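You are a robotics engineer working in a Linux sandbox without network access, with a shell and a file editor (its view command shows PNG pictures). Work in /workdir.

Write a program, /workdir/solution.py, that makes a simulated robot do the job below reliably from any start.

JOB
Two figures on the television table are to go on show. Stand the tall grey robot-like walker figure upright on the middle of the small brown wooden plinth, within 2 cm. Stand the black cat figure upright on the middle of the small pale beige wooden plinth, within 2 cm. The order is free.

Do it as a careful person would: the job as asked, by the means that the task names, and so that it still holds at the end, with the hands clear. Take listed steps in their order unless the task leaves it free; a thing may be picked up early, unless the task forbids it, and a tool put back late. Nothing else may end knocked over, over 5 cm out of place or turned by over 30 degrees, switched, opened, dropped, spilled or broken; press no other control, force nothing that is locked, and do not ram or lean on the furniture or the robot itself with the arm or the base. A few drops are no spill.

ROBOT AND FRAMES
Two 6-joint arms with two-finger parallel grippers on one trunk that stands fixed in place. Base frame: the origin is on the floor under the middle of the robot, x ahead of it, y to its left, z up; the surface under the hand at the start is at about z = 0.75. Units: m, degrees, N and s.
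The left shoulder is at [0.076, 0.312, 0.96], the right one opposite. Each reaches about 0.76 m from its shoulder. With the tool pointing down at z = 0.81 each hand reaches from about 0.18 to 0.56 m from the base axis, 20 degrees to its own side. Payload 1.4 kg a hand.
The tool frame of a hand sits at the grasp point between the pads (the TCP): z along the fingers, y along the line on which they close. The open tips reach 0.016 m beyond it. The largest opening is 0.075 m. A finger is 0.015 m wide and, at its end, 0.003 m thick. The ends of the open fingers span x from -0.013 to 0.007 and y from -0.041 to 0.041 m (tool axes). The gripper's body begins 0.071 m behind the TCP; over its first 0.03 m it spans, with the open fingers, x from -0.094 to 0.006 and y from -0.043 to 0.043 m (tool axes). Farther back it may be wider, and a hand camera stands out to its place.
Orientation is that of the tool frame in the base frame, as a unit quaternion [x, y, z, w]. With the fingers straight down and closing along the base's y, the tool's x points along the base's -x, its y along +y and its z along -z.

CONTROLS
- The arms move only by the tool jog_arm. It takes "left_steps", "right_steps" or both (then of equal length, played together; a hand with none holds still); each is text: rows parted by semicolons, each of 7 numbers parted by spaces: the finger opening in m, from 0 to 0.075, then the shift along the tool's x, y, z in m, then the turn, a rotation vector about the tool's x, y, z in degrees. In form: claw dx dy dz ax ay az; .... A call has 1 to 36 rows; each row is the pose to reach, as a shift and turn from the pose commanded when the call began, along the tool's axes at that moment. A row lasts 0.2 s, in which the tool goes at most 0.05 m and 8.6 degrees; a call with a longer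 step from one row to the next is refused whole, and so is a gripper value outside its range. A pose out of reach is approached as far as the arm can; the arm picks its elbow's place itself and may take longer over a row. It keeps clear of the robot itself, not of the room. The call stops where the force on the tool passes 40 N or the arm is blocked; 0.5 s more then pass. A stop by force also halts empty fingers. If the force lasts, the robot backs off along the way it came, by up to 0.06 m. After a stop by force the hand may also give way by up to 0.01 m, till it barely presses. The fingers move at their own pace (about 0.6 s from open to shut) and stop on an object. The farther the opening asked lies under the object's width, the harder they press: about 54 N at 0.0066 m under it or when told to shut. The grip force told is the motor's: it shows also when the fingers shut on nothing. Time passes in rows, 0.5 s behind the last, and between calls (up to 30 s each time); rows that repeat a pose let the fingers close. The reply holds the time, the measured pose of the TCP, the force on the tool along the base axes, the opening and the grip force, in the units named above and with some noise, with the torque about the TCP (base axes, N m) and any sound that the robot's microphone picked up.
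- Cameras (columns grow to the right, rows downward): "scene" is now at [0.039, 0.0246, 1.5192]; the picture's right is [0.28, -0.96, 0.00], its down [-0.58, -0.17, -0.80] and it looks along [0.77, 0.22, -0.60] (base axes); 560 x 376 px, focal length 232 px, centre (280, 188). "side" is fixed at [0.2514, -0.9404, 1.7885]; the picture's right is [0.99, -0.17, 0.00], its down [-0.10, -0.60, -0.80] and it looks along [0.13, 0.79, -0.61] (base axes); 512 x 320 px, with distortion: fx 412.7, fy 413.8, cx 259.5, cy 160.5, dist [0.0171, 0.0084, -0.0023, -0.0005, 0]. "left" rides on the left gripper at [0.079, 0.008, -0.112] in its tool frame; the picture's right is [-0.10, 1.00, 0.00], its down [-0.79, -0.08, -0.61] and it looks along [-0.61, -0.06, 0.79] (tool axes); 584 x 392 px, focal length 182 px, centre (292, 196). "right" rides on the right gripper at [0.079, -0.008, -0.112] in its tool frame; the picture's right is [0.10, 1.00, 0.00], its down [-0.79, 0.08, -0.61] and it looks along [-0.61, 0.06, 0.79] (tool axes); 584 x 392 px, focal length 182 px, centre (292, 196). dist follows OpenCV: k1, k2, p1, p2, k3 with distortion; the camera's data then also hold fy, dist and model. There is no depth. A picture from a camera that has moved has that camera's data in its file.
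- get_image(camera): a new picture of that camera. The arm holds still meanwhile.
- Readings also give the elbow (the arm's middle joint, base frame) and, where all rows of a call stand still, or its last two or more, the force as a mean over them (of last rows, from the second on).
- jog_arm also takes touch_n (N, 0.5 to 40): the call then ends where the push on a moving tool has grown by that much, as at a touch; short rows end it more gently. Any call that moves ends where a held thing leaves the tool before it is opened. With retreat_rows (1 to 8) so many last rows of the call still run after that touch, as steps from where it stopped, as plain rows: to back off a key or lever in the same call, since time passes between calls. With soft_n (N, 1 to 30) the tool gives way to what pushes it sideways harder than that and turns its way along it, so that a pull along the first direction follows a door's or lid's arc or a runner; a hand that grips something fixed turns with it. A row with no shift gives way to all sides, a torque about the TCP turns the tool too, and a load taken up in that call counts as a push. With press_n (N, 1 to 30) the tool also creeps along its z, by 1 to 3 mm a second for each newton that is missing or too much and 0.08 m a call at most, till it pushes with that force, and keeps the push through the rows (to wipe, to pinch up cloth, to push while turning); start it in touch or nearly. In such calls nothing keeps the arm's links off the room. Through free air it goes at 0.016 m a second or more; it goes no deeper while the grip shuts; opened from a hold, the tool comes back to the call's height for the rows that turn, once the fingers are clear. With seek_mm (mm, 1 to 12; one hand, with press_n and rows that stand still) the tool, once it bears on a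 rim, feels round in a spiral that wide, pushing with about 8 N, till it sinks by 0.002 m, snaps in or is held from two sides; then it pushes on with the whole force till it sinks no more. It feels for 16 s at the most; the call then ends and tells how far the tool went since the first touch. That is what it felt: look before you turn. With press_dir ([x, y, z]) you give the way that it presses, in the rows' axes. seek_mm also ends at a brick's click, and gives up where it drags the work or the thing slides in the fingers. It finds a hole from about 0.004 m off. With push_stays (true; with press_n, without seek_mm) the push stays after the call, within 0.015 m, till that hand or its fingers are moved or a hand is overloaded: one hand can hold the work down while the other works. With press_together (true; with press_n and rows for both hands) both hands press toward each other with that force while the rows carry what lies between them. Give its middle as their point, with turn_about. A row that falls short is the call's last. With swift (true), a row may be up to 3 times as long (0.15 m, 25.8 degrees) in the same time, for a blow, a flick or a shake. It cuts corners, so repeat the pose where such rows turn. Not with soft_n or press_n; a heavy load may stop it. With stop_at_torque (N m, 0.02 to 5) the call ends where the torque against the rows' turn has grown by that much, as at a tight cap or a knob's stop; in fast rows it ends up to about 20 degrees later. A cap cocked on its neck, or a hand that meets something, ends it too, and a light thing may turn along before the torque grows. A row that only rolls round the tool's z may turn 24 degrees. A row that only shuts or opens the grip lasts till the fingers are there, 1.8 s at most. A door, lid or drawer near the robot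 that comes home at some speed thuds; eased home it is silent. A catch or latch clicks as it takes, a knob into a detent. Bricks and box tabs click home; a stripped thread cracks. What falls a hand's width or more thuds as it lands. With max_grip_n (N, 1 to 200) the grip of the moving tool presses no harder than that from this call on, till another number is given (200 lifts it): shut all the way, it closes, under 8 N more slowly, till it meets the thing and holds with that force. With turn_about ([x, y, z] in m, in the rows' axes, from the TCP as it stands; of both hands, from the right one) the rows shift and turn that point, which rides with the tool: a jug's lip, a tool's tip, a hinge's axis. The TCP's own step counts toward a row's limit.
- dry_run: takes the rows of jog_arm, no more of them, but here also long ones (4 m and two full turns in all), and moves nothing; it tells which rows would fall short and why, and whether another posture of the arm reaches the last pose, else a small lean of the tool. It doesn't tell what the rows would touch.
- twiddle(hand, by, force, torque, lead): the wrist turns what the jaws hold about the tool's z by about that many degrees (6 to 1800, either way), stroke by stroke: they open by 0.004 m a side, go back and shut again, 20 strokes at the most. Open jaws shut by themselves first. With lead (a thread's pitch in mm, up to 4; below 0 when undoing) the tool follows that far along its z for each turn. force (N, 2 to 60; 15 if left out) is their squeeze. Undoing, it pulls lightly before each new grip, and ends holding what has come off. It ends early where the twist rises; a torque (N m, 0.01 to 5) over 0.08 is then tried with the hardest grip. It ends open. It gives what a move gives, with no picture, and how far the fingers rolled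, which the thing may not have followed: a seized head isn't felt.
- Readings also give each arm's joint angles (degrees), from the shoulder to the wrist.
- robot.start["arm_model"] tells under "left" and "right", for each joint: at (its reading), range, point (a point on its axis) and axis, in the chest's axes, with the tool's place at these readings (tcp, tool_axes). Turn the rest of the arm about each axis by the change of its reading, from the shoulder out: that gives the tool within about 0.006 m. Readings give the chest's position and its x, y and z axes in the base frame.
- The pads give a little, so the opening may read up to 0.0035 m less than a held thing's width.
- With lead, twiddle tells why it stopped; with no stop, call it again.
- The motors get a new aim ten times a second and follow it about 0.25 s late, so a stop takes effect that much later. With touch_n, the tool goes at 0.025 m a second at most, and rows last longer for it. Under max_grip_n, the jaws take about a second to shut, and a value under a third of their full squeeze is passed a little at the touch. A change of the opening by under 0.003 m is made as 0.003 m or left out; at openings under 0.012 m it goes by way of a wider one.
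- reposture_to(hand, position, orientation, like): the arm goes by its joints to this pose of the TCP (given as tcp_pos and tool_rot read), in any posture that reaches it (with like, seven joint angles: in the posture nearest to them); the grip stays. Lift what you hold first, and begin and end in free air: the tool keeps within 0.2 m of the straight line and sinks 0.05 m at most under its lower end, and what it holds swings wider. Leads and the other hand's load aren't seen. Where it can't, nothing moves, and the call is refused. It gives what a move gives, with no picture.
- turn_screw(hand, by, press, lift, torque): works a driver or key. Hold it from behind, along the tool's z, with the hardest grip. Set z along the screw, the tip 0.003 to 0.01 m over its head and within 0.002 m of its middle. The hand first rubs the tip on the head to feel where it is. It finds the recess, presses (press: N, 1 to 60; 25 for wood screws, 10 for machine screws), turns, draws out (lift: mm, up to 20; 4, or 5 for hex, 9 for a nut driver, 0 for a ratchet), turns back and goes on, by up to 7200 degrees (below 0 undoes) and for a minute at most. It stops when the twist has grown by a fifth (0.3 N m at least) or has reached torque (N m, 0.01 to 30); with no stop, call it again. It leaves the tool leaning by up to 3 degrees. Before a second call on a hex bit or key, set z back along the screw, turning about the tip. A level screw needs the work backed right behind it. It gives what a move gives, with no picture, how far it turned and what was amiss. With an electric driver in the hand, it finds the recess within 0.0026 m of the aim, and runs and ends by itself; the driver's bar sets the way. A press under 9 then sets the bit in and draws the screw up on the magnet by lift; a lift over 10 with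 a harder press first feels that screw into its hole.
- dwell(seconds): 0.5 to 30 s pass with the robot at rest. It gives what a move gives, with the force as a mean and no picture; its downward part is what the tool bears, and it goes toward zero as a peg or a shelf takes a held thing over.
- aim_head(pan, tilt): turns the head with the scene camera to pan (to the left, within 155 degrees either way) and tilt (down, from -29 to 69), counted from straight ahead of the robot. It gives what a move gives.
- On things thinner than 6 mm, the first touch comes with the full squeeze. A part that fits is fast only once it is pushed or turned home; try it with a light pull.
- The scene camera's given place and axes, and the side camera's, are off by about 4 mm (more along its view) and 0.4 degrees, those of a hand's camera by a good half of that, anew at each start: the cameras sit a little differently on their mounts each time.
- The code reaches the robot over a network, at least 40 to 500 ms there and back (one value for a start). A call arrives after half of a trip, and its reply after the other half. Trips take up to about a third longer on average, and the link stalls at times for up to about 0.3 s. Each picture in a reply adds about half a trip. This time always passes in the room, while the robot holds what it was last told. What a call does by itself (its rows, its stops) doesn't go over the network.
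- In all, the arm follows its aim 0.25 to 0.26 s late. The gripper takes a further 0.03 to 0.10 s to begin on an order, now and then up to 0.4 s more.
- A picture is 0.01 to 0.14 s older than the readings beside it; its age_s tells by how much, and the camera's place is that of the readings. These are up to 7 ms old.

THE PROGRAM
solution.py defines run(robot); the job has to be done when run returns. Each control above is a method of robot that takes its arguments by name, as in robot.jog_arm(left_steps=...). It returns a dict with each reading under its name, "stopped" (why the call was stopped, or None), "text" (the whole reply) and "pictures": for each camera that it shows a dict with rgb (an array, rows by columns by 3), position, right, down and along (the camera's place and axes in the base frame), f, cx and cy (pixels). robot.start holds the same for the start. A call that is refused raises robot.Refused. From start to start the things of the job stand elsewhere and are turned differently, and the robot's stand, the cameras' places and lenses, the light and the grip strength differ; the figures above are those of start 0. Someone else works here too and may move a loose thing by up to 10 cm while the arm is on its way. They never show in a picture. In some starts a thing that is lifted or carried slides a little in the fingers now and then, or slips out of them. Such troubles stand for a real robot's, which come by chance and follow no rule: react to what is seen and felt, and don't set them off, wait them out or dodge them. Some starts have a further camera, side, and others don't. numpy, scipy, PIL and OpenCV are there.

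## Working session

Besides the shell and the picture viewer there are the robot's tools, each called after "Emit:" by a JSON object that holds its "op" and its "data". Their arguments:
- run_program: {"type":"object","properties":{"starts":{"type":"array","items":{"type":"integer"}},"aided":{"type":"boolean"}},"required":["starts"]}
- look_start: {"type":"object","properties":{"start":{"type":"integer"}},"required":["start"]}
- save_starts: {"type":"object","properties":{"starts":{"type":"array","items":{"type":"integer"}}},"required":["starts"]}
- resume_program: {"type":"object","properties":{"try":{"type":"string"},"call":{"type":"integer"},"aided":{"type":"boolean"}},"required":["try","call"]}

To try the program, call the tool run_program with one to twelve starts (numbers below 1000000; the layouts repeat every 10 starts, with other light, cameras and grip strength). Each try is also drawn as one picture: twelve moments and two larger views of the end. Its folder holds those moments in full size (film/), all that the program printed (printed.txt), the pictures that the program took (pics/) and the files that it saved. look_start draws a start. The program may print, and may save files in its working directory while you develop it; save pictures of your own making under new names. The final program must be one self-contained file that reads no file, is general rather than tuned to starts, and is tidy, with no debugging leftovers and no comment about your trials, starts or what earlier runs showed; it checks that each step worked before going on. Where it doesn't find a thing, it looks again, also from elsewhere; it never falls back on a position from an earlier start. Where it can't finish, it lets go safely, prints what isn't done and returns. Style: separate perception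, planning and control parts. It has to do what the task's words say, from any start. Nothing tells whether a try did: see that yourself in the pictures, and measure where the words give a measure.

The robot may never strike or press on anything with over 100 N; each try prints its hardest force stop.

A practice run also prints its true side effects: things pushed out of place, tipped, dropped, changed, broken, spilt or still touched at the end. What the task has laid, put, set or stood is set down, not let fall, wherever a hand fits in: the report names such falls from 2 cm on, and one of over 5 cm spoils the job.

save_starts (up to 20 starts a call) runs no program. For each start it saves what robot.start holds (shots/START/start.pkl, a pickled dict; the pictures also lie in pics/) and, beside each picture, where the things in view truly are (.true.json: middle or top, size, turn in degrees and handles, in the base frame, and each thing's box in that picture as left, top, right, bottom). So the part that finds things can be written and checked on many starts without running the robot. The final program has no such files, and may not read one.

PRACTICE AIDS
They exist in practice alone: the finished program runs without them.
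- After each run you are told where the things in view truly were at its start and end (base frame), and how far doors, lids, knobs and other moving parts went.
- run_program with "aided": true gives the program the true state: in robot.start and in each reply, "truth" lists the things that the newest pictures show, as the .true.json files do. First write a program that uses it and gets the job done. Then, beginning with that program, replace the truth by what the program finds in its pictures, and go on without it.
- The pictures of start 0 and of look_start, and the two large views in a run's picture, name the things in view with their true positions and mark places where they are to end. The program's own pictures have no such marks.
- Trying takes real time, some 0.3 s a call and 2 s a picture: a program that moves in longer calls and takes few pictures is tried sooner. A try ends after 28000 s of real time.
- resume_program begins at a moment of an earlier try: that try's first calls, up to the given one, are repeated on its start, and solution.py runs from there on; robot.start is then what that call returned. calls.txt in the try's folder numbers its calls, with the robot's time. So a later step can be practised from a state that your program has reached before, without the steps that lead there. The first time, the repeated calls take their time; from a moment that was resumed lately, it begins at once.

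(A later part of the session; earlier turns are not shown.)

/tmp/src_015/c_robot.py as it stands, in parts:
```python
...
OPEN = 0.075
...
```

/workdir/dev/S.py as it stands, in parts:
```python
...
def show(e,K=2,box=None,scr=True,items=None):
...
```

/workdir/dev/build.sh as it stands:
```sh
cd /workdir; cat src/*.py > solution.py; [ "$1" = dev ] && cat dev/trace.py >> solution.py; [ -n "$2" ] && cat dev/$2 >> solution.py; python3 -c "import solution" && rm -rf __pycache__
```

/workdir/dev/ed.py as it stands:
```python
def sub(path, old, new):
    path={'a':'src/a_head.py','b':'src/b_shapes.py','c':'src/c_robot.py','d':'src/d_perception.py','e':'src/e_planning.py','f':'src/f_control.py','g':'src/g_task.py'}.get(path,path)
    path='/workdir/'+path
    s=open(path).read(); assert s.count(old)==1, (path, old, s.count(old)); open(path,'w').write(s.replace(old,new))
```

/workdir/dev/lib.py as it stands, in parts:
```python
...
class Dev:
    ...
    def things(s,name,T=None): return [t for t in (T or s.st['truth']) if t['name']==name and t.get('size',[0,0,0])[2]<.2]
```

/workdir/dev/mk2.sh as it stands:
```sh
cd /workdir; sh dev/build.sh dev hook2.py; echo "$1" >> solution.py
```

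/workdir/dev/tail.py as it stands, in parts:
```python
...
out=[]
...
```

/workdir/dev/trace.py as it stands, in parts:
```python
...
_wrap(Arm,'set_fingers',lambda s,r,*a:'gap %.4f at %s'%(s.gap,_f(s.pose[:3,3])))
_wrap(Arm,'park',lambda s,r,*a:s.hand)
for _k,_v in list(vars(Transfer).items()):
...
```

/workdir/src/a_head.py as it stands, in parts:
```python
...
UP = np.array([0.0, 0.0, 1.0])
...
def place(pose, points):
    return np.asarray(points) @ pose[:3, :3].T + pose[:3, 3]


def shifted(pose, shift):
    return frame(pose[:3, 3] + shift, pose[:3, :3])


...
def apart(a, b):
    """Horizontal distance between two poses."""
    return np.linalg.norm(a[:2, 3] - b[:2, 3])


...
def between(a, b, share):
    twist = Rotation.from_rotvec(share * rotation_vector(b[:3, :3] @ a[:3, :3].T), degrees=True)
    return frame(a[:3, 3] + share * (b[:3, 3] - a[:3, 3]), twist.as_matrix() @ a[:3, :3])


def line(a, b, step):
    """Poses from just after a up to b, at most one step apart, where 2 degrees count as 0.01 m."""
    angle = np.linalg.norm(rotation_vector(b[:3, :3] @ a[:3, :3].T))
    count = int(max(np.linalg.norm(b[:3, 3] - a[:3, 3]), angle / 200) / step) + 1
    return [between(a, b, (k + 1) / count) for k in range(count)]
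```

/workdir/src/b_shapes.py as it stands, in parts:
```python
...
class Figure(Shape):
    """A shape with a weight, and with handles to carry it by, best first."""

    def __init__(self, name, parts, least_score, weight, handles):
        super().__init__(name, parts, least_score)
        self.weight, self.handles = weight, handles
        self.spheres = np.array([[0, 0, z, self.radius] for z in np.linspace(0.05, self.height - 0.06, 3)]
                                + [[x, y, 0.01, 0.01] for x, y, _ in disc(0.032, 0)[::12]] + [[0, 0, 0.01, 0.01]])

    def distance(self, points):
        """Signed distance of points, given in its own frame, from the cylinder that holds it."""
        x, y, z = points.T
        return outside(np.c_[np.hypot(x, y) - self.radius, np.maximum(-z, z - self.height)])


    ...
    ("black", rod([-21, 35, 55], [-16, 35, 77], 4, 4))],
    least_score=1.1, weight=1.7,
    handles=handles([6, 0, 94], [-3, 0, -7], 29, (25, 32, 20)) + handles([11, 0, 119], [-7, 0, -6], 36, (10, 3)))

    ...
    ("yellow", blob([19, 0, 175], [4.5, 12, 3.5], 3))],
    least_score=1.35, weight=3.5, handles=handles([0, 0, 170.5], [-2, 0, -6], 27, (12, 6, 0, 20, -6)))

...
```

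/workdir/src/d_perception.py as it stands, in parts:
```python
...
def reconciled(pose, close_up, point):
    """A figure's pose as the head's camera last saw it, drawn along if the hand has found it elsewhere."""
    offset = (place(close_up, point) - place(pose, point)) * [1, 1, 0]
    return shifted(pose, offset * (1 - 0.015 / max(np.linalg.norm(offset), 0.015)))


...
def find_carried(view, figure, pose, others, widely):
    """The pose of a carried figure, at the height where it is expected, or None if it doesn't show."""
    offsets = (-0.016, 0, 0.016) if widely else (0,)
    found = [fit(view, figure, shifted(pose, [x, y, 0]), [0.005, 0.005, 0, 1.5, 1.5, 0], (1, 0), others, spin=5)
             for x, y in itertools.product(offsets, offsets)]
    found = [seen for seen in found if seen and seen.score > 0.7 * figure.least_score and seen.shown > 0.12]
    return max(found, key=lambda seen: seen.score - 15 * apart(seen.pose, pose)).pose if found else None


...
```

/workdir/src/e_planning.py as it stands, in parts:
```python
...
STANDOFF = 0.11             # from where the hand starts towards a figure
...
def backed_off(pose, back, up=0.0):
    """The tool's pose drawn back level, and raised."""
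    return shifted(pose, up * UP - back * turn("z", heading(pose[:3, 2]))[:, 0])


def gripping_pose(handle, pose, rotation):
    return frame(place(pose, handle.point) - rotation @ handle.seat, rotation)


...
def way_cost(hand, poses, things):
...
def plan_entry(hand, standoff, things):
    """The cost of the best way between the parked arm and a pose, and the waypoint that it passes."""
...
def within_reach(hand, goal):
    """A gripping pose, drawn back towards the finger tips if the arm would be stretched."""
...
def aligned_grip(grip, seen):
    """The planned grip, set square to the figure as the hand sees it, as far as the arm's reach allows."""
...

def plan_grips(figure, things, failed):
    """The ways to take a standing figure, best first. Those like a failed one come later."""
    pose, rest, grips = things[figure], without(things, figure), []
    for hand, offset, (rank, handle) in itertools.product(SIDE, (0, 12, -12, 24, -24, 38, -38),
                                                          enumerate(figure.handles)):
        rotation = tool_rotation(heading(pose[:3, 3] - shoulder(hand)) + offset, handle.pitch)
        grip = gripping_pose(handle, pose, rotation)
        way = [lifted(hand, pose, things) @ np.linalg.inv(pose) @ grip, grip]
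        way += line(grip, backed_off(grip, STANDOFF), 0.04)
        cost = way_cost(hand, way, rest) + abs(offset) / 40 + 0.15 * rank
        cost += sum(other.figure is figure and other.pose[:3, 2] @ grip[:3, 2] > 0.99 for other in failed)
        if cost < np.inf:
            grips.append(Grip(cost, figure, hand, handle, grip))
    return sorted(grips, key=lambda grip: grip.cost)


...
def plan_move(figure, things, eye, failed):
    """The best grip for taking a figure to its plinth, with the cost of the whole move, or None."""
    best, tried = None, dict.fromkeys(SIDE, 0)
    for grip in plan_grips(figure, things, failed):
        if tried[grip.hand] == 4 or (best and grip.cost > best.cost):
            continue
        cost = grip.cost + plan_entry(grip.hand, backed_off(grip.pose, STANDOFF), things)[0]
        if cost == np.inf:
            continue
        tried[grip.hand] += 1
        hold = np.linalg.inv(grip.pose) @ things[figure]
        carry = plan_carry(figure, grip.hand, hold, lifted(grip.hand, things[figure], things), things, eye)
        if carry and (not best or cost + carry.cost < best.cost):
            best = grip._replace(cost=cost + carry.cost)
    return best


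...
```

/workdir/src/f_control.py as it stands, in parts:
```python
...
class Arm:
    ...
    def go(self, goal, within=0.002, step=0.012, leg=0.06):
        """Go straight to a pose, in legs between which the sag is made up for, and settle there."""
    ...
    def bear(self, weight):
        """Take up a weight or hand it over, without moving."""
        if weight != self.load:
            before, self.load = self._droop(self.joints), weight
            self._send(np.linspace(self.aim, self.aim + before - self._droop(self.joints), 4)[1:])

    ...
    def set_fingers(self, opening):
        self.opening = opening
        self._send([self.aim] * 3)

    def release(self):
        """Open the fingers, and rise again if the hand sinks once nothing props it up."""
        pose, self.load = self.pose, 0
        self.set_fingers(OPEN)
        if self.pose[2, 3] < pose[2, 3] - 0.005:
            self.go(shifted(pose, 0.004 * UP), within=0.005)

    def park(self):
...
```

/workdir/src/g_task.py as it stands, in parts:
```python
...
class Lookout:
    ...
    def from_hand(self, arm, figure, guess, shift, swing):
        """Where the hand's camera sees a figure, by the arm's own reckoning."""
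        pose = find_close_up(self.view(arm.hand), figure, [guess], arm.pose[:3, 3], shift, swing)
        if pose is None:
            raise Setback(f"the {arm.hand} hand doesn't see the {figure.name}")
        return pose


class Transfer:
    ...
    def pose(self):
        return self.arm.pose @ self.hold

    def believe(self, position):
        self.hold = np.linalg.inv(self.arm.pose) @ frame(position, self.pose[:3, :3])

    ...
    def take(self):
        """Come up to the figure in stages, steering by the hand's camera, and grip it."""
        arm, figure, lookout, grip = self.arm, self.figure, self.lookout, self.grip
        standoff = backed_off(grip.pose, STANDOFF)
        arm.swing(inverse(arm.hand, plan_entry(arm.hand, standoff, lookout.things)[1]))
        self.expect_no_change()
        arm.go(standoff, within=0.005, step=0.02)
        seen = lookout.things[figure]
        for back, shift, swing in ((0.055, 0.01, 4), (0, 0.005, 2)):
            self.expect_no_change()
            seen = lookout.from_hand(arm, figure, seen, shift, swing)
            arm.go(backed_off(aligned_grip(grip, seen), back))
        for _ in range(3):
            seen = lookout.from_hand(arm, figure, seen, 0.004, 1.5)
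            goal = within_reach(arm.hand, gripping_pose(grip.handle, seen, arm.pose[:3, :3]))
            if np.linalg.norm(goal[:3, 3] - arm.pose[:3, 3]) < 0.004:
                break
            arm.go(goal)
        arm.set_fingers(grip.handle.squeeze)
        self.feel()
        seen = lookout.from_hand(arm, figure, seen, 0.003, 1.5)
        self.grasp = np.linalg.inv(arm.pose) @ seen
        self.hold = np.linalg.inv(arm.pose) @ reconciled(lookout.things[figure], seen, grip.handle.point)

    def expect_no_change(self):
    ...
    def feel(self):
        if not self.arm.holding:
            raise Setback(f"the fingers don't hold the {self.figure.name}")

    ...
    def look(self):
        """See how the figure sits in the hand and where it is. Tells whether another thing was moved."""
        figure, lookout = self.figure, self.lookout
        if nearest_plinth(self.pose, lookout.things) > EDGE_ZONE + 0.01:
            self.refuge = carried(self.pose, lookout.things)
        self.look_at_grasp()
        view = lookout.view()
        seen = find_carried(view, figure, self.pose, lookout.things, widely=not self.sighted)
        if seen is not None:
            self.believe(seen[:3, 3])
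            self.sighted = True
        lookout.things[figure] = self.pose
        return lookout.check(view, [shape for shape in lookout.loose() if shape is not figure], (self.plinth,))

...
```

```bash
cd /workdir
cd dev; cat > e1.py <<'E'
from ed import sub
sub('b','''    """A shape with a weight, and with handles to carry it by, best first."""

    def __init__(self, name, parts, least_score, weight, handles):
        super().__init__(name, parts, least_score)
        self.weight, self.handles = weight, handles
''','''    """A shape with a weight, handles to carry it by, best first, and points that the fingers might catch on."""

    def __init__(self, name, parts, least_score, weight, handles, snags=()):
        super().__init__(name, parts, least_score)
        self.weight, self.handles, self.snags = weight, handles, np.reshape(snags, (-1, 3)) / 1000
''')
sub('b','''    least_score=1.1, weight=1.7,
''','''    least_score=1.1, weight=1.7, snags=[[-16, 35, 81]],
''')
sub('b','[0, 0, 170.5], [-2, 0, -6], 27','[0, 0, 170.5], [-9, 0, -6], 27')
sub('e','''def gripping_pose(''','''def approach(pose, back):
    """The tool on its way to a gripping pose: it comes along its fingers, and from a little above."""
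    return backed_off(pose, back, 0.007 + back * max(0, -pose[2, 2]))


def gripping_pose(''')
sub('e','''def plan_grips(''','''def snag_cost(figure, hold):
    """Grows as a part that sticks out gets into the way of the closing fingers."""
    x, _, z = place(hold, figure.snags).T
    return np.clip(np.minimum(0.013 - x, 0.022 - z) / 0.01, 0, 1).sum()


def plan_grips(''')
sub('e','''        way += line(grip, backed_off(grip, STANDOFF), 0.04)
        cost = way_cost(hand, way, rest) + abs(offset) / 40 + 0.15 * rank
''','''        way += line(approach(grip, 0), approach(grip, STANDOFF), 0.04)
        cost = way_cost(hand, way, rest) + snag_cost(figure, np.linalg.inv(grip) @ pose) + abs(offset) / 40 + 0.15 * rank
''')
sub('e','plan_entry(grip.hand, backed_off(grip.pose, STANDOFF), things)','plan_entry(grip.hand, approach(grip.pose, STANDOFF), things)')
sub('f','''        """Open the fingers, and rise again if the hand sinks once nothing props it up."""
        pose, self.load = self.pose, 0
        self.set_fingers(OPEN)
        if self.pose[2, 3] < pose[2, 3] - 0.005:
            self.go(shifted(pose, 0.004 * UP), within=0.005)
''','''        """Open the fingers, with a slight pull upward lest the hand sink once nothing props it up."""
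        pose, self.opening, self.load = self.pose, OPEN, 0
        self.bear(1.2)
        self.load = 0
        if self.pose[2, 3] < pose[2, 3]:
            self.go(shifted(pose, 0.005 * UP), within=0.004)
''')
sub('g','''        standoff = backed_off(grip.pose, STANDOFF)''','''        standoff = approach(grip.pose, STANDOFF)''')
sub('g','''            arm.go(backed_off(aligned_grip(grip, seen), back))
        for _ in range(3):
            seen = lookout.from_hand(arm, figure, seen, 0.004, 1.5)
            goal = within_reach(arm.hand, gripping_pose(grip.handle, seen, arm.pose[:3, :3]))
            if np.linalg.norm(goal[:3, 3] - arm.pose[:3, 3]) < 0.004:
                break
            arm.go(goal)
        arm.set_fingers(grip.handle.squeeze)
        self.feel()
        seen = lookout.from_hand(arm, figure, seen, 0.003, 1.5)
        self.grasp = np.linalg.inv(arm.pose) @ seen
        self.hold = np.linalg.inv(arm.pose) @ reconciled(lookout.things[figure], seen, grip.handle.point)
''','''            arm.go(approach(aligned_grip(grip, seen), back))
        for tries_left in (2, 1, 0):
            seen = self.close_on(seen)
            self.grasp = np.linalg.inv(arm.pose) @ seen
            too_high = (place(self.grasp, grip.handle.point) - grip.handle.seat)[0] > 0.0035
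            if not (too_high and tries_left):
                break
            arm.set_fingers(OPEN)
        self.hold = np.linalg.inv(arm.pose) @ reconciled(lookout.things[figure], seen, grip.handle.point)

    def close_on(self, seen):
        """Steer the open fingers to the figure's handle and shut them. Gives its pose as the hand then sees it."""
        arm, handle = self.arm, self.grip.handle
        for _ in range(3):
            seen = self.lookout.from_hand(arm, self.figure, seen, 0.004, 1.5)
            goal = within_reach(arm.hand, gripping_pose(handle, seen, arm.pose[:3, :3]))
            error = goal[:3, 3] - arm.pose[:3, 3]
            if np.linalg.norm(error) < 0.004 and error[2] > -0.002:
                break
            arm.go(goal)
        arm.set_fingers(handle.squeeze)
        self.feel()
        return self.lookout.from_hand(arm, self.figure, seen, 0.003, 1.5)
''')
sub('d','''    """The pose of a carried figure, at the height where it is expected, or None if it doesn't show."""''',
'''    """The sighting of a carried figure, at the height where it is expected, or None if it doesn't show."""''')
sub('d','''    return max(found, key=lambda seen: seen.score - 15 * apart(seen.pose, pose)).pose if found else None
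''','''    return max(found, key=lambda seen: seen.score - 15 * apart(seen.pose, pose), default=None)


def trust(shape, seen):
    """How far to go by a sighting, from 0 to 1: the more of the thing shows and the better it fits, the farther."""
    return np.clip(4 * seen.shown * seen.score / shape.least_score - 0.45, 0.1, 1)
''')
sub('g','''            self.believe(seen[:3, 3])
            self.sighted = True''','''            self.believe(between(self.pose, seen.pose, trust(figure, seen) if self.sighted else 1)[:3, 3])
            self.sighted = True''')
E
python3 e1.py; cd ..; sed -i "s/_wrap(Arm,'park'/_wrap(Arm,'release',lambda s,r,*a:'gap %.4f at %s'%(s.gap,_f(s.pose[:3,3])))\n_wrap(Arm,'park'/" dev/trace.py; sh dev/build.sh dev; awk 'length>120' src/*.py; cat dev/ev2.py | head -30; ls dev
```

```text
        cost = way_cost(hand, way, rest) + snag_cost(figure, np.linalg.inv(grip) @ pose) + abs(offset) / 40 + 0.15 * rank
from S import *
np.set_printoptions(precision=3,suppress=True)
rng=np.random.default_rng(0)
for h in SIDE:
    for k in range(200):
        q=rng.uniform([-60,-40,30,-60,30,-80],[60,60,140,60,150,80]);r=inverse(h,forward(h,q))
        if r is None or abs(r-q).max()>1e-6: print('ik',q,r)
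for i in range(10):
    s,W=shot(i);v=View(s['pictures']['scene']);dy=W[BROWN_PLINTH][1,3]-.2
    W[LOUDSPEAKER]=frame([.775,-.125+dy,TABLE_Z],turn('z',6));W[CARD]=frame([.525,.33+dy,TABLE_Z],turn('z',55))
    t0=time.time();todo=[CAT,WALKER]
    while todo:
        g=plan_next(todo,W,v.eye,[])
        if not g: print('none');break
        f=g.figure;c=plan_carry(f,g.hand,np.linalg.inv(g.pose)@W[f],lifted(g.hand,W[f],W),W,v.eye)
        print(i,f.name,g.hand,'cost %.2f grip %.2f carry %.2f'%(g.cost,[x.cost for x in plan_grips(f,W,[]) if np.allclose(x.pose,g.pose)][0],c.cost),'az',round(heading(g.pose[:3,2])-heading(W[f][:3,3]-shoulder(g.hand))),'pitch',round(np.degrees(np.arcsin(-g.pose[2,2]))),inverse(g.hand,g.pose).round(),'via',c.stops[0][:2,3],'%.1fs'%(time.time()-t0))
        W[f]=on_plinth(f,W);todo.remove(f)
S.py
bl.py
build.sh
cat.pkl
e1.py
ed.py
ev1.py
ev2.py
ev3.pkl
ev3.py
ev3b.py
ev4.pkl
ev4.py
ev5.py
ev6.pkl
ev6.py
ex1.py
ex2.py
ex3.py
ex4.py
ex5.py
fit0.py
fit1.py
hand.pkl
hook1.py
hook2.py
hs.py
ht.py
hv.py
k0.py
kin.py
lib.py
mk2.sh
mv.py
old
res.py
shapes.py
sl.py
slipx.py
t.py
t1.py
t2.py
t3.py
tail.py
trace.py
u.py
vis.py
walker.pkl
```

```bash
cd /workdir/dev; python3 - <<'E'
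from ed import sub
sub('e','''        cost = way_cost(hand, way, rest) + snag_cost(figure, np.linalg.inv(grip) @ pose) + abs(offset) / 40 + 0.15 * rank
''','''        cost = way_cost(hand, way, rest) + snag_cost(figure, np.linalg.inv(grip) @ pose)
        cost += abs(offset) / 40 + 0.15 * rank
''')
E
python3 ev2.py | cut -c1-130; cd ..; sh dev/build.sh dev
```

```text
ik [ 16.435 -13.021  34.507 -58.017 127.592  66.041] None
ik [-11.454 -20.149  39.983   9.64   65.844  27.519] None
ik [ 46.574 -17.413  43.701 -25.4   100.335   8.654] None
ik [  8.482 -30.615  73.052 -51.151  87.14  -11.434] None
ik [-48.627 -39.51   65.521  58.889  61.763  52.911] None
ik [ 54.016 -36.947  37.272 -56.662 109.913 -44.763] None
ik [ 11.917 -37.171  67.379 -59.973  87.905  17.28 ] None
ik [-54.061 -13.36   37.283 -55.013  96.328 -50.586] None
ik [ 55.127 -23.653  39.72  -23.389 107.124 -36.863] None
ik [-50.976 -37.453  53.683 -43.658 125.332 -55.739] None
ik [  7.934 -37.281  56.409  56.963  39.724 -57.328] None
ik [-53.745 -17.73   39.165 -41.924  44.99  -20.272] None
ik [-31.419 -39.559  33.62   58.806  59.417 -73.468] None
ik [  6.093 -37.226  52.798  -6.252  92.857 -59.951] None
ik [ 43.348 -38.786  51.356  57.017  99.047 -58.925] None
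ik [-42.934 -20.647  31.671  22.593 148.763 -65.344] [137.066  -5.159  39.549 -68.008  31.237 114.656]
ik [ 34.493 -32.975  65.123 -14.498 137.932  23.414] None
ik [ -1.301 -28.646  33.689 -18.216 130.396  -4.774] None
ik [-17.727 -21.57   34.974 -20.578  37.539 -51.855] None
ik [ -7.969 -36.905  53.941  25.786  43.263  78.679] None
ik [ -6.385 -39.134  36.64   21.837 113.09   12.033] None
ik [-12.796 -28.148  38.921  -3.625  46.313 -37.26 ] None
0 cat left cost 0.04 grip 0.04 carry 0.00 az 0 pitch 25 [21. 18. 92.  5. 90. -0.] via [0.533 0.105] 1.1s
0 walker left cost 0.07 grip 0.07 carry 0.00 az 0 pitch 12 [14. 37. 59.  7. 90.  0.] via [0.633 0.174] 1.3s
1 cat right cost 0.15 grip 0.15 carry 0.00 az 0 pitch 32 [20. 21. 83. 18. 90.  0.] via [ 0.514 -0.121] 0.5s
1 walker left cost 1.09 grip 1.09 carry 0.00 az 0 pitch -6 [ 29.  55.  44. -15.  90.  -0.] via [ 0.634 -0.023] 0.7s
2 cat right cost 0.17 grip 0.17 carry 0.00 az 0 pitch 32 [31. 35. 61. 25. 91.  0.] via [ 0.55  -0.002] 1.4s
2 walker left cost 0.93 grip 0.61 carry 0.32 az -12 pitch 6 [19. 45. 51.  1. 75. -2.] via [0.64  0.087] 1.6s
3 cat left cost 0.69 grip 0.44 carry 0.25 az 0 pitch 32 [31. 21. 82. 19. 90.  0.] via [0.5   0.039] 0.7s
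3 walker left cost 0.16 grip 0.16 carry 0.00 az 0 pitch 12 [18. 41. 52.  9. 90.  0.] via [0.633 0.125] 0.9s
4 walker left cost 0.23 grip 0.23 carry 0.00 az 0 pitch 6 [22. 43. 54. -1. 90. -0.] via [0.633 0.076] 0.7s
4 cat left cost 0.53 grip 0.19 carry 0.25 az 0 pitch 32 [41. 29. 70. 22. 89. -0.] via [ 0.471 -0.061] 1.1s
5 cat left cost 0.08 grip 0.08 carry 0.00 az 0 pitch 25 [30. 24. 83.  8. 89. -0.] via [0.459 0.008] 0.9s
5 walker left cost 0.92 grip 0.60 carry 0.32 az -12 pitch 0 [ 18.  42.  60. -13.  74.   0.] via [0.64  0.087] 1.3s
6 walker left cost 2.93 grip 2.93 carry 0.00 az -24 pitch -6 [ 18.  55.  44. -16.  59.   4.] via [0.644 0.045] 0.6s
6 cat right cost 0.15 grip 0.15 carry 0.00 az 0 pitch 32 [24. 23. 80. 19. 90.  0.] via [ 0.526 -0.062] 0.8s
7 cat right cost 0.31 grip 0.31 carry 0.00 az 0 pitch 32 [23. 14. 92. 16. 89. -0.] via [ 0.428 -0.124] 0.6s
7 walker left cost 1.09 grip 1.09 carry 0.00 az 0 pitch -6 [ 29.  55.  44. -15.  90.  -0.] via [ 0.634 -0.023] 0.7s
8 cat right cost 0.42 grip 0.42 carry 0.00 az 0 pitch 32 [22. 22. 82. 19. 90.  0.] via [ 0.498 -0.112] 1.0s
8 walker left cost 1.09 grip 1.09 carry 0.00 az 0 pitch -6 [ 29.  55.  44. -15.  90.  -0.] via [ 0.634 -0.023] 1.1s
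9 walker left cost 0.24 grip 0.24 carry 0.00 az 0 pitch 6 [22. 43. 54. -1. 90. -0.] via [0.633 0.076] 0.4s
9 cat right cost 0.02 grip 0.02 carry 0.00 az 0 pitch 25 [20. 27. 79.  9. 89. -0.] via [ 0.553 -0.067] 0.6s
```

Emit:
{"op": "run_program", "data": {"starts": [20,21,12,13,22,46,103,104], "aided": true}}

```text
start 20: the program ran to its end; ended at 174 s after 159 calls; force stops 0; side effects: none; picture: runs/037_start20/film.png
truly, at the start (base frame, m): walker figure middle [0.69, 0.145, 1.049], turned -100.0 degrees; plinth middle [0.42, 0.3, 0.966], turned 0.0 degrees; cat figure middle [0.566, 0.108, 1.032], turned 70.0 degrees; plinth middle [0.453, 0.077, 0.966], turned -15.0 degrees; sticky note pad middle [0.325, -0.41, 0.753], turned -70.0 degrees; disc mailer middle [0.455, -0.49, 0.756], turned 2.0 degrees; sticky note pad middle [0.322, -0.52, 0.753], turned -115.0 degrees; remote control power key middle [0.514, -0.077, 0.976], slid to -0.0 (shut 0.0, open 0.003); remote control input key middle [0.551, -0.084, 0.976], slid to -0.0 (shut 0.0, open 0.003); remote control middle [0.585, -0.09, 0.963], turned 80.0 degrees; remote control louder key middle [0.585, -0.09, 0.976], slid to -0.0 (shut 0.0, open 0.003); tent card middle [0.525, 0.43, 0.978], turned -35.0 degrees; tent card middle [0.437, 0.69, 0.987], turned -35.0 degrees; remote control quieter key middle [0.619, -0.096, 0.976], slid to -0.0 (shut 0.0, open 0.003); audio mixer mic pan knob middle [0.408, -0.63, 0.791], turned to 135.0 degrees (shut 0.0, open 270.0); audio mixer mic level knob middle [0.383, -0.63, 0.788], turned to 0.0 degrees (shut 0.0, open 270.0)
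truly, at the end (base frame, m): walker figure middle [0.42, 0.301, 1.071], turned -74.0 degrees; plinth middle [0.42, 0.3, 0.966], turned 0.0 degrees; cat figure middle [0.455, 0.078, 1.054], turned 63.0 degrees; plinth middle [0.453, 0.077, 0.966], turned -15.0 degrees; tent card middle [0.525, 0.43, 0.978], turned -35.0 degrees; tent card middle [0.437, 0.69, 0.987], turned -35.0 degrees; television middle [0.643, 0.68, 1.266], turned -70.0 degrees
truly, parts that move: remote control power key slides from 0 (shut) to 3 (open) mm: -0 at the start, -0 to -0 on the way, -0 at the end; remote control input key slides from 0 (shut) to 3 (open) mm: -0 at the start, -0 to -0 on the way, -0 at the end; remote control louder key slides from 0 (shut) to 3 (open) mm: -0 at the start, -0 to -0 on the way, -0 at the end; remote control quieter key slides from 0 (shut) to 3 (open) mm: -0 at the start, -0 to -0 on the way, -0 at the end; audio mixer mic pan knob turns from 0 (shut) to 270 (open) degrees: 135 at the start, 135 to 135 on the way, 135 at the end; audio mixer mic level knob turns from 0 (shut) to 270 (open) degrees: 0 at the start, 0 to 0 on the way, 0 at the end; audio mixer mic bass knob turns from 0 (shut) to 270 (open) degrees: 135 at the start, 135 to 135 on the way, 135 at the end; audio mixer mic treble knob turns from 0 (shut) to 270 (open) degrees: 135 at the start, 135 to 135 on the way, 135 at the end
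Setback: the brown plinth is no longer where it was. | calls 159 cpu 34 wall 626

start 21: the program ran to its end; ended at 134 s after 126 calls; force stops 0; side effects: none; picture: runs/037_start21/film.png
truly, at the start (base frame, m): walker figure middle [0.69, -0.055, 1.049], turned -100.0 degrees; plinth middle [0.42, 0.1, 0.966], turned 0.0 degrees; cat figure middle [0.562, -0.116, 1.032], turned 118.0 degrees; plinth middle [0.395, -0.114, 0.966], turned 17.0 degrees; tent card middle [0.437, 0.49, 0.987], turned -35.0 degrees; tent card middle [0.525, 0.23, 0.978], turned -35.0 degrees; sticky note pad middle [0.325, -0.61, 0.753], turned -70.0 degrees; walker figure middle [0.398, 0.649, 1.059], turned -70.0 degrees; remote control input key middle [0.551, -0.284, 0.976], slid to -0.0 (shut 0.0, open 0.003); remote control louder key middle [0.585, -0.29, 0.976], slid to -0.0 (shut 0.0, open 0.003); sticky note pad middle [0.322, -0.72, 0.753], turned -115.0 degrees; remote control middle [0.585, -0.29, 0.963], turned 80.0 degrees; remote control quieter key middle [0.619, -0.296, 0.976], slid to -0.0 (shut 0.0, open 0.003); disc mailer middle [0.455, -0.69, 0.756], turned 2.0 degrees; television middle [0.643, 0.48, 1.266], turned -70.0 degrees
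truly, at the end (base frame, m): walker figure middle [0.42, 0.101, 1.071], turned -116.0 degrees; plinth middle [0.42, 0.1, 0.966], turned 0.0 degrees; cat figure middle [0.397, -0.112, 1.054], turned 126.0 degrees; plinth middle [0.395, -0.114, 0.966], turned 17.0 degrees; tent card middle [0.437, 0.49, 0.987], turned -35.0 degrees; walker figure middle [0.398, 0.649, 1.059], turned -70.0 degrees; television middle [0.643, 0.48, 1.266], turned -70.0 degrees; remote control power key middle [0.514, -0.277, 0.976], slid to -0.0 (shut 0.0, open 0.003); remote control input key middle [0.551, -0.284, 0.976], slid to -0.0 (shut 0.0, open 0.003); tent card middle [0.525, 0.23, 0.978], turned -35.0 degrees; remote control louder key middle [0.585, -0.29, 0.976], slid to -0.0 (shut 0.0, open 0.003); remote control middle [0.585, -0.29, 0.963], turned 80.0 degrees; remote control quieter key middle [0.619, -0.296, 0.976], slid to -0.0 (shut 0.0, open 0.003)
truly, parts that move: remote control input key slides from 0 (shut) to 3 (open) mm: -0 at the start, -0 to -0 on the way, -0 at the end; remote control louder key slides from 0 (shut) to 3 (open) mm: -0 at the start, -0 to -0 on the way, -0 at the end; remote control quieter key slides from 0 (shut) to 3 (open) mm: -0 at the start, -0 to -0 on the way, -0 at the end; television speaker volume knob turns from 0 (shut) to 270 (open) degrees: 135 at the start, 135 to 135 on the way, 135 at the end; television power key slides from 0 (shut) to 3 (open) mm: -0 at the start, -0 to -0 on the way, -0 at the end; remote control power key slides from 0 (shut) to 3 (open) mm: -0 at the start, -0 to -0 on the way, -0 at the end
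 | calls 126 cpu 21 wall 455

start 12: the program ran to its end; ended at 334 s after 273 calls; force stops 0; side effects: none; picture: runs/037_start12/film.png
truly, at the start (base frame, m): walker figure middle [0.69, 0.045, 1.049], turned -100.0 degrees; plinth middle [0.42, 0.2, 0.966], turned 0.0 degrees; cat figure middle [0.577, 0.001, 1.032], turned -127.0 degrees; plinth middle [0.466, 0.01, 0.966], turned -114.0 degrees; sticky note pad middle [0.325, -0.51, 0.753], turned -70.0 degrees; disc mailer middle [0.455, -0.59, 0.756], turned 2.0 degrees; tent card middle [0.437, 0.59, 0.987], turned -35.0 degrees; sticky note pad middle [0.322, -0.62, 0.753], turned -115.0 degrees; remote control power key middle [0.514, -0.177, 0.976], slid to -0.0 (shut 0.0, open 0.003); remote control input key middle [0.551, -0.184, 0.976], slid to -0.0 (shut 0.0, open 0.003); remote control middle [0.585, -0.19, 0.963], turned 80.0 degrees; remote control louder key middle [0.585, -0.19, 0.976], slid to -0.0 (shut 0.0, open 0.003); tent card middle [0.525, 0.33, 0.978], turned -35.0 degrees; remote control quieter key middle [0.619, -0.196, 0.976], slid to -0.0 (shut 0.0, open 0.003); walker figure middle [0.398, 0.749, 1.059], turned -70.0 degrees; audio mixer mic pan knob middle [0.408, -0.73, 0.791], turned to 135.0 degrees (shut 0.0, open 270.0)
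truly, at the end (base frame, m): walker figure middle [0.425, 0.197, 1.071], turned -91.0 degrees; plinth middle [0.42, 0.2, 0.966], turned 0.0 degrees; cat figure middle [0.463, 0.004, 1.054], turned -117.0 degrees; plinth middle [0.466, 0.01, 0.966], turned -114.0 degrees; tent card middle [0.437, 0.59, 0.987], turned -35.0 degrees; tent card middle [0.525, 0.33, 0.978], turned -35.0 degrees; walker figure middle [0.398, 0.749, 1.059], turned -70.0 degrees; television middle [0.643, 0.58, 1.266], turned -70.0 degrees; remote control power key middle [0.514, -0.177, 0.976], slid to -0.0 (shut 0.0, open 0.003)
truly, parts that move: remote control power key slides from 0 (shut) to 3 (open) mm: -0 at the start, -0 to -0 on the way, -0 at the end; remote control input key slides from 0 (shut) to 3 (open) mm: -0 at the start, -0 to -0 on the way, -0 at the end; remote control louder key slides from 0 (shut) to 3 (open) mm: -0 at the start, -0 to -0 on the way, -0 at the end; remote control quieter key slides from 0 (shut) to 3 (open) mm: -0 at the start, -0 to -0 on the way, -0 at the end; audio mixer mic pan knob turns from 0 (shut) to 270 (open) degrees: 135 at the start, 135 to 135 on the way, 135 at the end; audio mixer mic bass knob turns from 0 (shut) to 270 (open) degrees: 135 at the start, 135 to 135 on the way, 135 at the end; audio mixer mic treble knob turns from 0 (shut) to 270 (open) degrees: 135 at the start, 135 to 135 on the way, 135 at the end; television speaker volume knob turns from 0 (shut) to 270 (open) degrees: 135 at the start, 135 to 135 on the way, 135 at the end
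#36 t50   ! slid
Setback: the cat has slid in the fingers.
#79 t109   ! slid
Setback: the cat has slid in the fingers.
#168 t223   ! stopped stopped in row 1 (left hand): the held thing left the tool; the commanded pose is now the measured one
Setback: the fingers don't hold the walker. | calls 273 cpu 58 wall 1167

start 13: the program ran to its end; ended at 197 s after 181 calls; force stops 0; side effects: none; picture: runs/037_start13/film.png
truly, at the start (base frame, m): walker figure middle [0.69, 0.095, 1.049], turned -100.0 degrees; plinth middle [0.42, 0.25, 0.966], turned 0.0 degrees; cat figure middle [0.536, 0.022, 1.032], turned -82.0 degrees; plinth middle [0.419, 0.063, 0.966], turned 84.0 degrees; sticky note pad middle [0.325, -0.46, 0.753], turned -70.0 degrees; remote control power key middle [0.514, -0.127, 0.976], slid to -0.0 (shut 0.0, open 0.003); remote control input key middle [0.551, -0.134, 0.976], slid to -0.0 (shut 0.0, open 0.003); remote control middle [0.585, -0.14, 0.963], turned 80.0 degrees; remote control louder key middle [0.585, -0.14, 0.976], slid to -0.0 (shut 0.0, open 0.003); tent card middle [0.437, 0.64, 0.987], turned -35.0 degrees; disc mailer middle [0.455, -0.54, 0.756], turned 2.0 degrees; remote control quieter key middle [0.619, -0.146, 0.976], slid to -0.0 (shut 0.0, open 0.003); tent card middle [0.525, 0.38, 0.978], turned -35.0 degrees; sticky note pad middle [0.322, -0.57, 0.753], turned -115.0 degrees; walker figure middle [0.398, 0.799, 1.059], turned -70.0 degrees; television speaker volume knob middle [0.692, -0.131, 1.09], turned to 135.0 degrees (shut 0.0, open 270.0)
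truly, at the end (base frame, m): walker figure middle [0.424, 0.249, 1.071], turned -89.0 degrees; plinth middle [0.42, 0.25, 0.966], turned 0.0 degrees; cat figure middle [0.417, 0.063, 1.054], turned -95.0 degrees; plinth middle [0.419, 0.063, 0.966], turned 84.0 degrees; tent card middle [0.437, 0.64, 0.987], turned -35.0 degrees; tent card middle [0.525, 0.38, 0.978], turned -35.0 degrees; television middle [0.643, 0.63, 1.266], turned -70.0 degrees; walker figure middle [0.398, 0.799, 1.059], turned -70.0 degrees
truly, parts that move: remote control power key slides from 0 (shut) to 3 (open) mm: -0 at the start, -0 to -0 on the way, -0 at the end; remote control input key slides from 0 (shut) to 3 (open) mm: -0 at the start, -0 to -0 on the way, -0 at the end; remote control louder key slides from 0 (shut) to 3 (open) mm: -0 at the start, -0 to -0 on the way, -0 at the end; remote control quieter key slides from 0 (shut) to 3 (open) mm: -0 at the start, -0 to -0 on the way, -0 at the end; television speaker volume knob turns from 0 (shut) to 270 (open) degrees: 135 at the start, 135 to 135 on the way, 135 at the end; television power key slides from 0 (shut) to 3 (open) mm: -0 at the start, -0 to -0 on the way, -0 at the end
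#89 t100   ! stopped stopped in row 4 (left hand): the held thing left the tool; the commanded pose is now the measured one
Setback: the fingers don't hold the walker.
#121 t137   ! stopped stopped in row 4 (left hand): the held thing left the tool; the commanded pose is now the measured one
Setback: the fingers don't hold the walker. | calls 181 cpu 37 wall 684

start 22: the program ran to its end; ended at 141 s after 138 calls; force stops 0; side effects: none; picture: runs/037_start22/film.png
truly, at the start (base frame, m): walker figure middle [0.69, 0.045, 1.049], turned -100.0 degrees; plinth middle [0.42, 0.2, 0.966], turned 0.0 degrees; cat figure middle [0.577, 0.001, 1.032], turned -127.0 degrees; plinth middle [0.466, 0.01, 0.966], turned -114.0 degrees; sticky note pad middle [0.325, -0.51, 0.753], turned -70.0 degrees; disc mailer middle [0.455, -0.59, 0.756], turned 2.0 degrees; tent card middle [0.437, 0.59, 0.987], turned -35.0 degrees; sticky note pad middle [0.322, -0.62, 0.753], turned -115.0 degrees; remote control power key middle [0.514, -0.177, 0.976], slid to -0.0 (shut 0.0, open 0.003); remote control input key middle [0.551, -0.184, 0.976], slid to -0.0 (shut 0.0, open 0.003); remote control middle [0.585, -0.19, 0.963], turned 80.0 degrees; remote control louder key middle [0.585, -0.19, 0.976], slid to -0.0 (shut 0.0, open 0.003); tent card middle [0.525, 0.33, 0.978], turned -35.0 degrees; walker figure middle [0.398, 0.749, 1.059], turned -70.0 degrees; remote control quieter key middle [0.619, -0.196, 0.976], slid to -0.0 (shut 0.0, open 0.003); audio mixer mic pan knob middle [0.408, -0.73, 0.791], turned to 135.0 degrees (shut 0.0, open 270.0)
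truly, at the end (base frame, m): walker figure middle [0.425, 0.199, 1.071], turned -81.0 degrees; plinth middle [0.42, 0.2, 0.966], turned 0.0 degrees; cat figure middle [0.462, 0.01, 1.054], turned -120.0 degrees; plinth middle [0.466, 0.01, 0.966], turned -114.0 degrees; tent card middle [0.437, 0.59, 0.987], turned -35.0 degrees; tent card middle [0.525, 0.33, 0.978], turned -35.0 degrees; walker figure middle [0.398, 0.749, 1.059], turned -70.0 degrees; television middle [0.643, 0.58, 1.266], turned -70.0 degrees; remote control power key middle [0.514, -0.177, 0.976], slid to -0.0 (shut 0.0, open 0.003)
truly, parts that move: remote control power key slides from 0 (shut) to 3 (open) mm: -0 at the start, -0 to -0 on the way, -0 at the end; remote control input key slides from 0 (shut) to 3 (open) mm: -0 at the start, -0 to -0 on the way, -0 at the end; remote control louder key slides from 0 (shut) to 3 (open) mm: -0 at the start, -0 to -0 on the way, -0 at the end; remote control quieter key slides from 0 (shut) to 3 (open) mm: -0 at the start, -0 to -0 on the way, -0 at the end; audio mixer mic pan knob turns from 0 (shut) to 270 (open) degrees: 135 at the start, 135 to 135 on the way, 135 at the end; audio mixer mic bass knob turns from 0 (shut) to 270 (open) degrees: 135 at the start, 135 to 135 on the way, 135 at the end; audio mixer mic treble knob turns from 0 (shut) to 270 (open) degrees: 135 at the start, 135 to 135 on the way, 135 at the end; television speaker volume knob turns from 0 (shut) to 270 (open) degrees: 135 at the start, 135 to 135 on the way, 135 at the end
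 | calls 138 cpu 30 wall 480

start 46: the program ran to its end; ended at 204 s after 196 calls; force stops 0; side effects: none; picture: runs/037_start46/film.png
truly, at the start (base frame, m): walker figure middle [0.702, 0.008, 1.049], turned -2.0 degrees; plinth middle [0.42, 0.2, 0.966], turned 0.0 degrees; cat figure middle [0.559, -0.078, 1.032], turned 159.0 degrees; plinth middle [0.446, 0.023, 0.966], turned 34.0 degrees; sticky note pad middle [0.325, -0.51, 0.753], turned -70.0 degrees; disc mailer middle [0.455, -0.59, 0.756], turned 2.0 degrees; tent card middle [0.437, 0.59, 0.987], turned -35.0 degrees; sticky note pad middle [0.322, -0.62, 0.753], turned -115.0 degrees; remote control power key middle [0.514, -0.177, 0.976], slid to -0.0 (shut 0.0, open 0.003); remote control input key middle [0.551, -0.184, 0.976], slid to -0.0 (shut 0.0, open 0.003); remote control middle [0.585, -0.19, 0.963], turned 80.0 degrees; remote control louder key middle [0.585, -0.19, 0.976], slid to -0.0 (shut 0.0, open 0.003); tent card middle [0.525, 0.33, 0.978], turned -35.0 degrees; walker figure middle [0.398, 0.749, 1.059], turned -70.0 degrees; audio mixer mic level knob middle [0.383, -0.73, 0.788], turned to 0.0 degrees (shut 0.0, open 270.0); audio mixer mic pan knob middle [0.408, -0.73, 0.791], turned to 135.0 degrees (shut 0.0, open 270.0)
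truly, at the end (base frame, m): walker figure middle [0.422, 0.199, 1.071], turned 20.0 degrees; plinth middle [0.42, 0.2, 0.966], turned 0.0 degrees; cat figure middle [0.445, 0.027, 1.054], turned -178.0 degrees; plinth middle [0.446, 0.023, 0.966], turned 34.0 degrees; tent card middle [0.437, 0.59, 0.987], turned -35.0 degrees; tent card middle [0.525, 0.33, 0.978], turned -35.0 degrees; walker figure middle [0.398, 0.749, 1.059], turned -70.0 degrees; television middle [0.643, 0.58, 1.266], turned -70.0 degrees
truly, parts that move: remote control power key slides from 0 (shut) to 3 (open) mm: -0 at the start, -0 to -0 on the way, -0 at the end; remote control input key slides from 0 (shut) to 3 (open) mm: -0 at the start, -0 to -0 on the way, -0 at the end; remote control louder key slides from 0 (shut) to 3 (open) mm: -0 at the start, -0 to -0 on the way, -0 at the end; audio mixer mic level knob turns from 0 (shut) to 270 (open) degrees: 0 at the start, 0 to 0 on the way, 0 at the end; audio mixer mic pan knob turns from 0 (shut) to 270 (open) degrees: 135 at the start, 135 to 135 on the way, 135 at the end; audio mixer mic bass knob turns from 0 (shut) to 270 (open) degrees: 135 at the start, 135 to 135 on the way, 135 at the end; remote control quieter key slides from 0 (shut) to 3 (open) mm: -0 at the start, -0 to -0 on the way, -0 at the end; television speaker volume knob turns from 0 (shut) to 270 (open) degrees: 135 at the start, 135 to 135 on the way, 135 at the end
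#34 t41   ! stopped stopped in row 4 (left hand): the held thing left the tool; the commanded pose is now the measured one
Setback: the fingers don't hold the walker.
#129 t136   ! slid
Setback: the cat has slid in the fingers. | calls 196 cpu 39 wall 720

start 103: the program ran to its end; ended at 151 s after 141 calls; force stops 0; side effects: none; picture: runs/037_start103/film.png
truly, at the start (base frame, m): walker figure middle [0.69, 0.095, 1.049], turned -100.0 degrees; plinth middle [0.42, 0.25, 0.966], turned 0.0 degrees; cat figure middle [0.536, 0.022, 1.032], turned -82.0 degrees; plinth middle [0.419, 0.063, 0.966], turned 84.0 degrees; sticky note pad middle [0.325, -0.46, 0.753], turned -70.0 degrees; remote control power key middle [0.514, -0.127, 0.976], slid to -0.0 (shut 0.0, open 0.003); remote control input key middle [0.551, -0.134, 0.976], slid to -0.0 (shut 0.0, open 0.003); remote control middle [0.585, -0.14, 0.963], turned 80.0 degrees; remote control louder key middle [0.585, -0.14, 0.976], slid to -0.0 (shut 0.0, open 0.003); tent card middle [0.437, 0.64, 0.987], turned -35.0 degrees; disc mailer middle [0.455, -0.54, 0.756], turned 2.0 degrees; remote control quieter key middle [0.619, -0.146, 0.976], slid to -0.0 (shut 0.0, open 0.003); tent card middle [0.525, 0.38, 0.978], turned -35.0 degrees; sticky note pad middle [0.322, -0.57, 0.753], turned -115.0 degrees; walker figure middle [0.398, 0.799, 1.059], turned -70.0 degrees; television speaker volume knob middle [0.692, -0.131, 1.09], turned to 135.0 degrees (shut 0.0, open 270.0)
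truly, at the end (base frame, m): walker figure middle [0.425, 0.251, 1.071], turned -91.0 degrees; plinth middle [0.42, 0.25, 0.966], turned 0.0 degrees; cat figure middle [0.424, 0.058, 1.054], turned -58.0 degrees; plinth middle [0.419, 0.063, 0.966], turned 84.0 degrees; tent card middle [0.437, 0.64, 0.987], turned -35.0 degrees; tent card middle [0.525, 0.38, 0.978], turned -35.0 degrees; television middle [0.643, 0.63, 1.266], turned -70.0 degrees; walker figure middle [0.398, 0.799, 1.059], turned -70.0 degrees
truly, parts that move: remote control power key slides from 0 (shut) to 3 (open) mm: -0 at the start, -0 to -0 on the way, -0 at the end; remote control input key slides from 0 (shut) to 3 (open) mm: -0 at the start, -0 to -0 on the way, -0 at the end; remote control louder key slides from 0 (shut) to 3 (open) mm: -0 at the start, -0 to -0 on the way, -0 at the end; remote control quieter key slides from 0 (shut) to 3 (open) mm: -0 at the start, -0 to -0 on the way, -0 at the end; television speaker volume knob turns from 0 (shut) to 270 (open) degrees: 135 at the start, 135 to 135 on the way, 135 at the end; television power key slides from 0 (shut) to 3 (open) mm: -0 at the start, -0 to -0 on the way, -0 at the end
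 | calls 141 cpu 26 wall 568

start 104: the program ran to its end; ended at 141 s after 128 calls; force stops 0; side effects: none; picture: runs/037_start104/film.png
truly, at the start (base frame, m): walker figure middle [0.69, 0.045, 1.049], turned -100.0 degrees; plinth middle [0.42, 0.2, 0.966], turned 0.0 degrees; cat figure middle [0.488, -0.085, 1.032], turned 147.0 degrees; plinth middle [0.433, 0.015, 0.966], turned -1.0 degrees; sticky note pad middle [0.325, -0.51, 0.753], turned -70.0 degrees; disc mailer middle [0.455, -0.59, 0.756], turned 2.0 degrees; tent card middle [0.437, 0.59, 0.987], turned -35.0 degrees; sticky note pad middle [0.322, -0.62, 0.753], turned -115.0 degrees; remote control power key middle [0.514, -0.177, 0.976], slid to -0.0 (shut 0.0, open 0.003); remote control input key middle [0.551, -0.184, 0.976], slid to -0.0 (shut 0.0, open 0.003); remote control middle [0.585, -0.19, 0.963], turned 80.0 degrees; remote control louder key middle [0.585, -0.19, 0.976], slid to -0.0 (shut 0.0, open 0.003); tent card middle [0.525, 0.33, 0.978], turned -35.0 degrees; walker figure middle [0.398, 0.749, 1.059], turned -70.0 degrees; remote control quieter key middle [0.619, -0.196, 0.976], slid to -0.0 (shut 0.0, open 0.003); audio mixer mic level knob middle [0.383, -0.73, 0.788], turned to 0.0 degrees (shut 0.0, open 270.0)
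truly, at the end (base frame, m): walker figure middle [0.426, 0.197, 1.071], turned -93.0 degrees; plinth middle [0.42, 0.2, 0.966], turned 0.0 degrees; cat figure middle [0.432, 0.017, 1.054], turned 159.0 degrees; plinth middle [0.433, 0.015, 0.966], turned -1.0 degrees; tent card middle [0.437, 0.59, 0.987], turned -35.0 degrees; tent card middle [0.525, 0.33, 0.978], turned -35.0 degrees; walker figure middle [0.398, 0.749, 1.059], turned -70.0 degrees; television middle [0.643, 0.58, 1.266], turned -70.0 degrees; remote control power key middle [0.514, -0.177, 0.976], slid to -0.0 (shut 0.0, open 0.003)
truly, parts that move: remote control power key slides from 0 (shut) to 3 (open) mm: -0 at the start, -0 to -0 on the way, -0 at the end; remote control input key slides from 0 (shut) to 3 (open) mm: -0 at the start, -0 to -0 on the way, -0 at the end; remote control louder key slides from 0 (shut) to 3 (open) mm: -0 at the start, -0 to -0 on the way, -0 at the end; remote control quieter key slides from 0 (shut) to 3 (open) mm: -0 at the start, -0 to -0 on the way, -0 at the end; audio mixer mic level knob turns from 0 (shut) to 270 (open) degrees: 0 at the start, 0 to 0 on the way, 0 at the end; audio mixer mic pan knob turns from 0 (shut) to 270 (open) degrees: 135 at the start, 135 to 135 on the way, 135 at the end; audio mixer mic bass knob turns from 0 (shut) to 270 (open) degrees: 135 at the start, 135 to 135 on the way, 135 at the end; television power key slides from 0 (shut) to 3 (open) mm: -0 at the start, -0 to -0 on the way, -0 at the end
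 | calls 128 cpu 22 wall 481
```

```bash
cd /workdir; cat > dev/sum.sh <<'E'
for f in /workdir/runs/$1*/trace.txt; do echo $(basename $(dirname $f)) $(awk '/PLAN/{printf "|| %s ",substr($4,1,3);n=0} /set_fingers/{printf "g%.0f ",$7*1000} / look /&&!n++{match($0,/hand \[[^]]*\]/);printf "%s ",substr($0,RSTART+5,RLENGTH-5)} /left the tool/{printf "OUT%s ",$1} /! slid/{printf "SLID%s ",$1} /stopped/&&!/left the tool/{printf "STOP%s ",$1} /^Setback/&&!/slid|hold/{printf "SB%s ",last} /^#/{last=$1} / lower /{z=$NF;sub(/\]/,"",z)} /let_go/{on=1} on&&/release/{y=$NF;sub(/\]/,"",y);printf "rel%+d ",y-z;on=0}' $f); done
E
sh dev/sum.sh 037; grep -B6 -A3 "no longer" runs/037_start20/trace.txt | cut -c1-170; sed -n '/^#16[0-9] /p;/^#17[0-3] /p' runs/037_start12/trace.txt | grep -v "fit\|search" | cut -c1-150
```

```text
037_start103 || cat g45 [-4 3 -8] rel-1 || wal g32 g75 g32 [-9 -0 -7] rel+4 || Non
037_start104 || wal g33 [-8 1 -4] rel+4 || cat g47 [-3 -2 -5] rel+7 || Non
037_start12 || cat g43 SLID#36 || cat g43 SLID#79 || cat g43 [-4 -2 -8] rel+2 || wal g36 OUT#168 || wal g33 g74 g33 g75 g33 [-8 -4 -11] rel+1 || Non
037_start13 || cat g45 [-4 3 -8] rel+4 || wal g32 [-9 -0 -6] OUT#89 || wal g33 [-7 -3 -4] OUT#121 || wal g32 [-7 -2 -6] rel+4 || Non
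037_start20 || cat g48 [0 -1 -6] rel+7 || wal SB#77 || wal g34 [-7 -2 -5] rel+5 || Non
037_start21 || cat g46 [-3 -5 -8] rel+6 || wal g36 [-9 1 -7] rel+6 || Non
037_start22 || cat g42 [-4 8 1] rel+0 || wal g36 [-8 1 -6] rel+5 || Non
037_start46 || wal g38 OUT#34 || wal g38 [-8 4 -5] rel+0 || cat g46 SLID#129 || cat g46 [-5 -2 -4] rel+7 || Non
#72 t88   go (2 calls) left at [580 168 1146] off [0 -1 0] 0.4deg J3 92 lag [2 7 0 -3 3 -1] F [1 1 4]
#73 t88    search brown plinth 0.93/1.00 [415 296] y-0 0.87/0.69 [554 335] y-76 0.68/0.45 [439 380] y22 err [-5 -4 0] tilt 0
#74 t88    hand walker score 2.17 d [22 -7 -15] lean 7.5 err [-5 -15 -14] tilt 0
#76 t93   go (2 calls) left at [656 148 1123] off [-1 -1 2] 0.2deg J3 67 lag [-3 4 -1 3 -5 4] F [-10 3 -5]
#77 t93    search walker 1.64/0.54 [683 142] y-10 1.63/0.56 [685 143] y171 1.53/0.55 [683 142] y-3 err [-7 -3 0] tilt 0
#77 t93    search brown plinth 1.21/0.39 [556 337] y-11 0.84/1.00 [415 297] y1 err [136 37 0] tilt 0
Setback: the brown plinth is no longer where it was.
#77 t93 Transfer.abandon
#79 t96   go (2 calls) left at [579 168 1152] off [0 0 -2] 0.1deg J3 85 lag [-2 -7 2 11 -2 3] F [8 -2 5]
#81 t98   go (2 calls) left at [549 174 1222] off [-0 -2 -2] 0.4deg J3 71 lag [-1 -7 -5 7 -1 -3] F [-2 2 -4]
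#162 t215   go (3 calls) left at [685 35 1128] off [-0 0 1] 0.2deg J3 52 lag [2 -13 5 -4 5 -1] F [1 -0 -2]
#163 t215    hand walker score 2.15 d [2 -1 3] lean 0.2 err [-7 -8 14] tilt 0
#164 t218   set_fingers (1 calls) gap 0.0357 at [685 35 1128]
#165 t218    hand walker score 2.21 d [-3 -0 -1] lean 1.9 err [-5 -10 11] tilt 1
#165 t218 Transfer.lift
#168 t223   ! stopped stopped in row 1 (left hand): the held thing left the tool; the commanded pose is now the measured one
#168 t223 Transfer.abandon
#169 t224   go (1 calls) left at [662 48 1209] off [-0 0 2] 0.5deg J3 45 lag [-2 8 -7 10 -4 -1] F [-9 3 -5]
#170 t225   release (1 calls) gap 0.0750 at [661 48 1217]
#172 t228   go (2 calls) left at [592 91 1247] off [-2 -1 0] 0.3deg J3 68 lag [-1 -4 1 3 -1 -2] F [8 -3 6]
```

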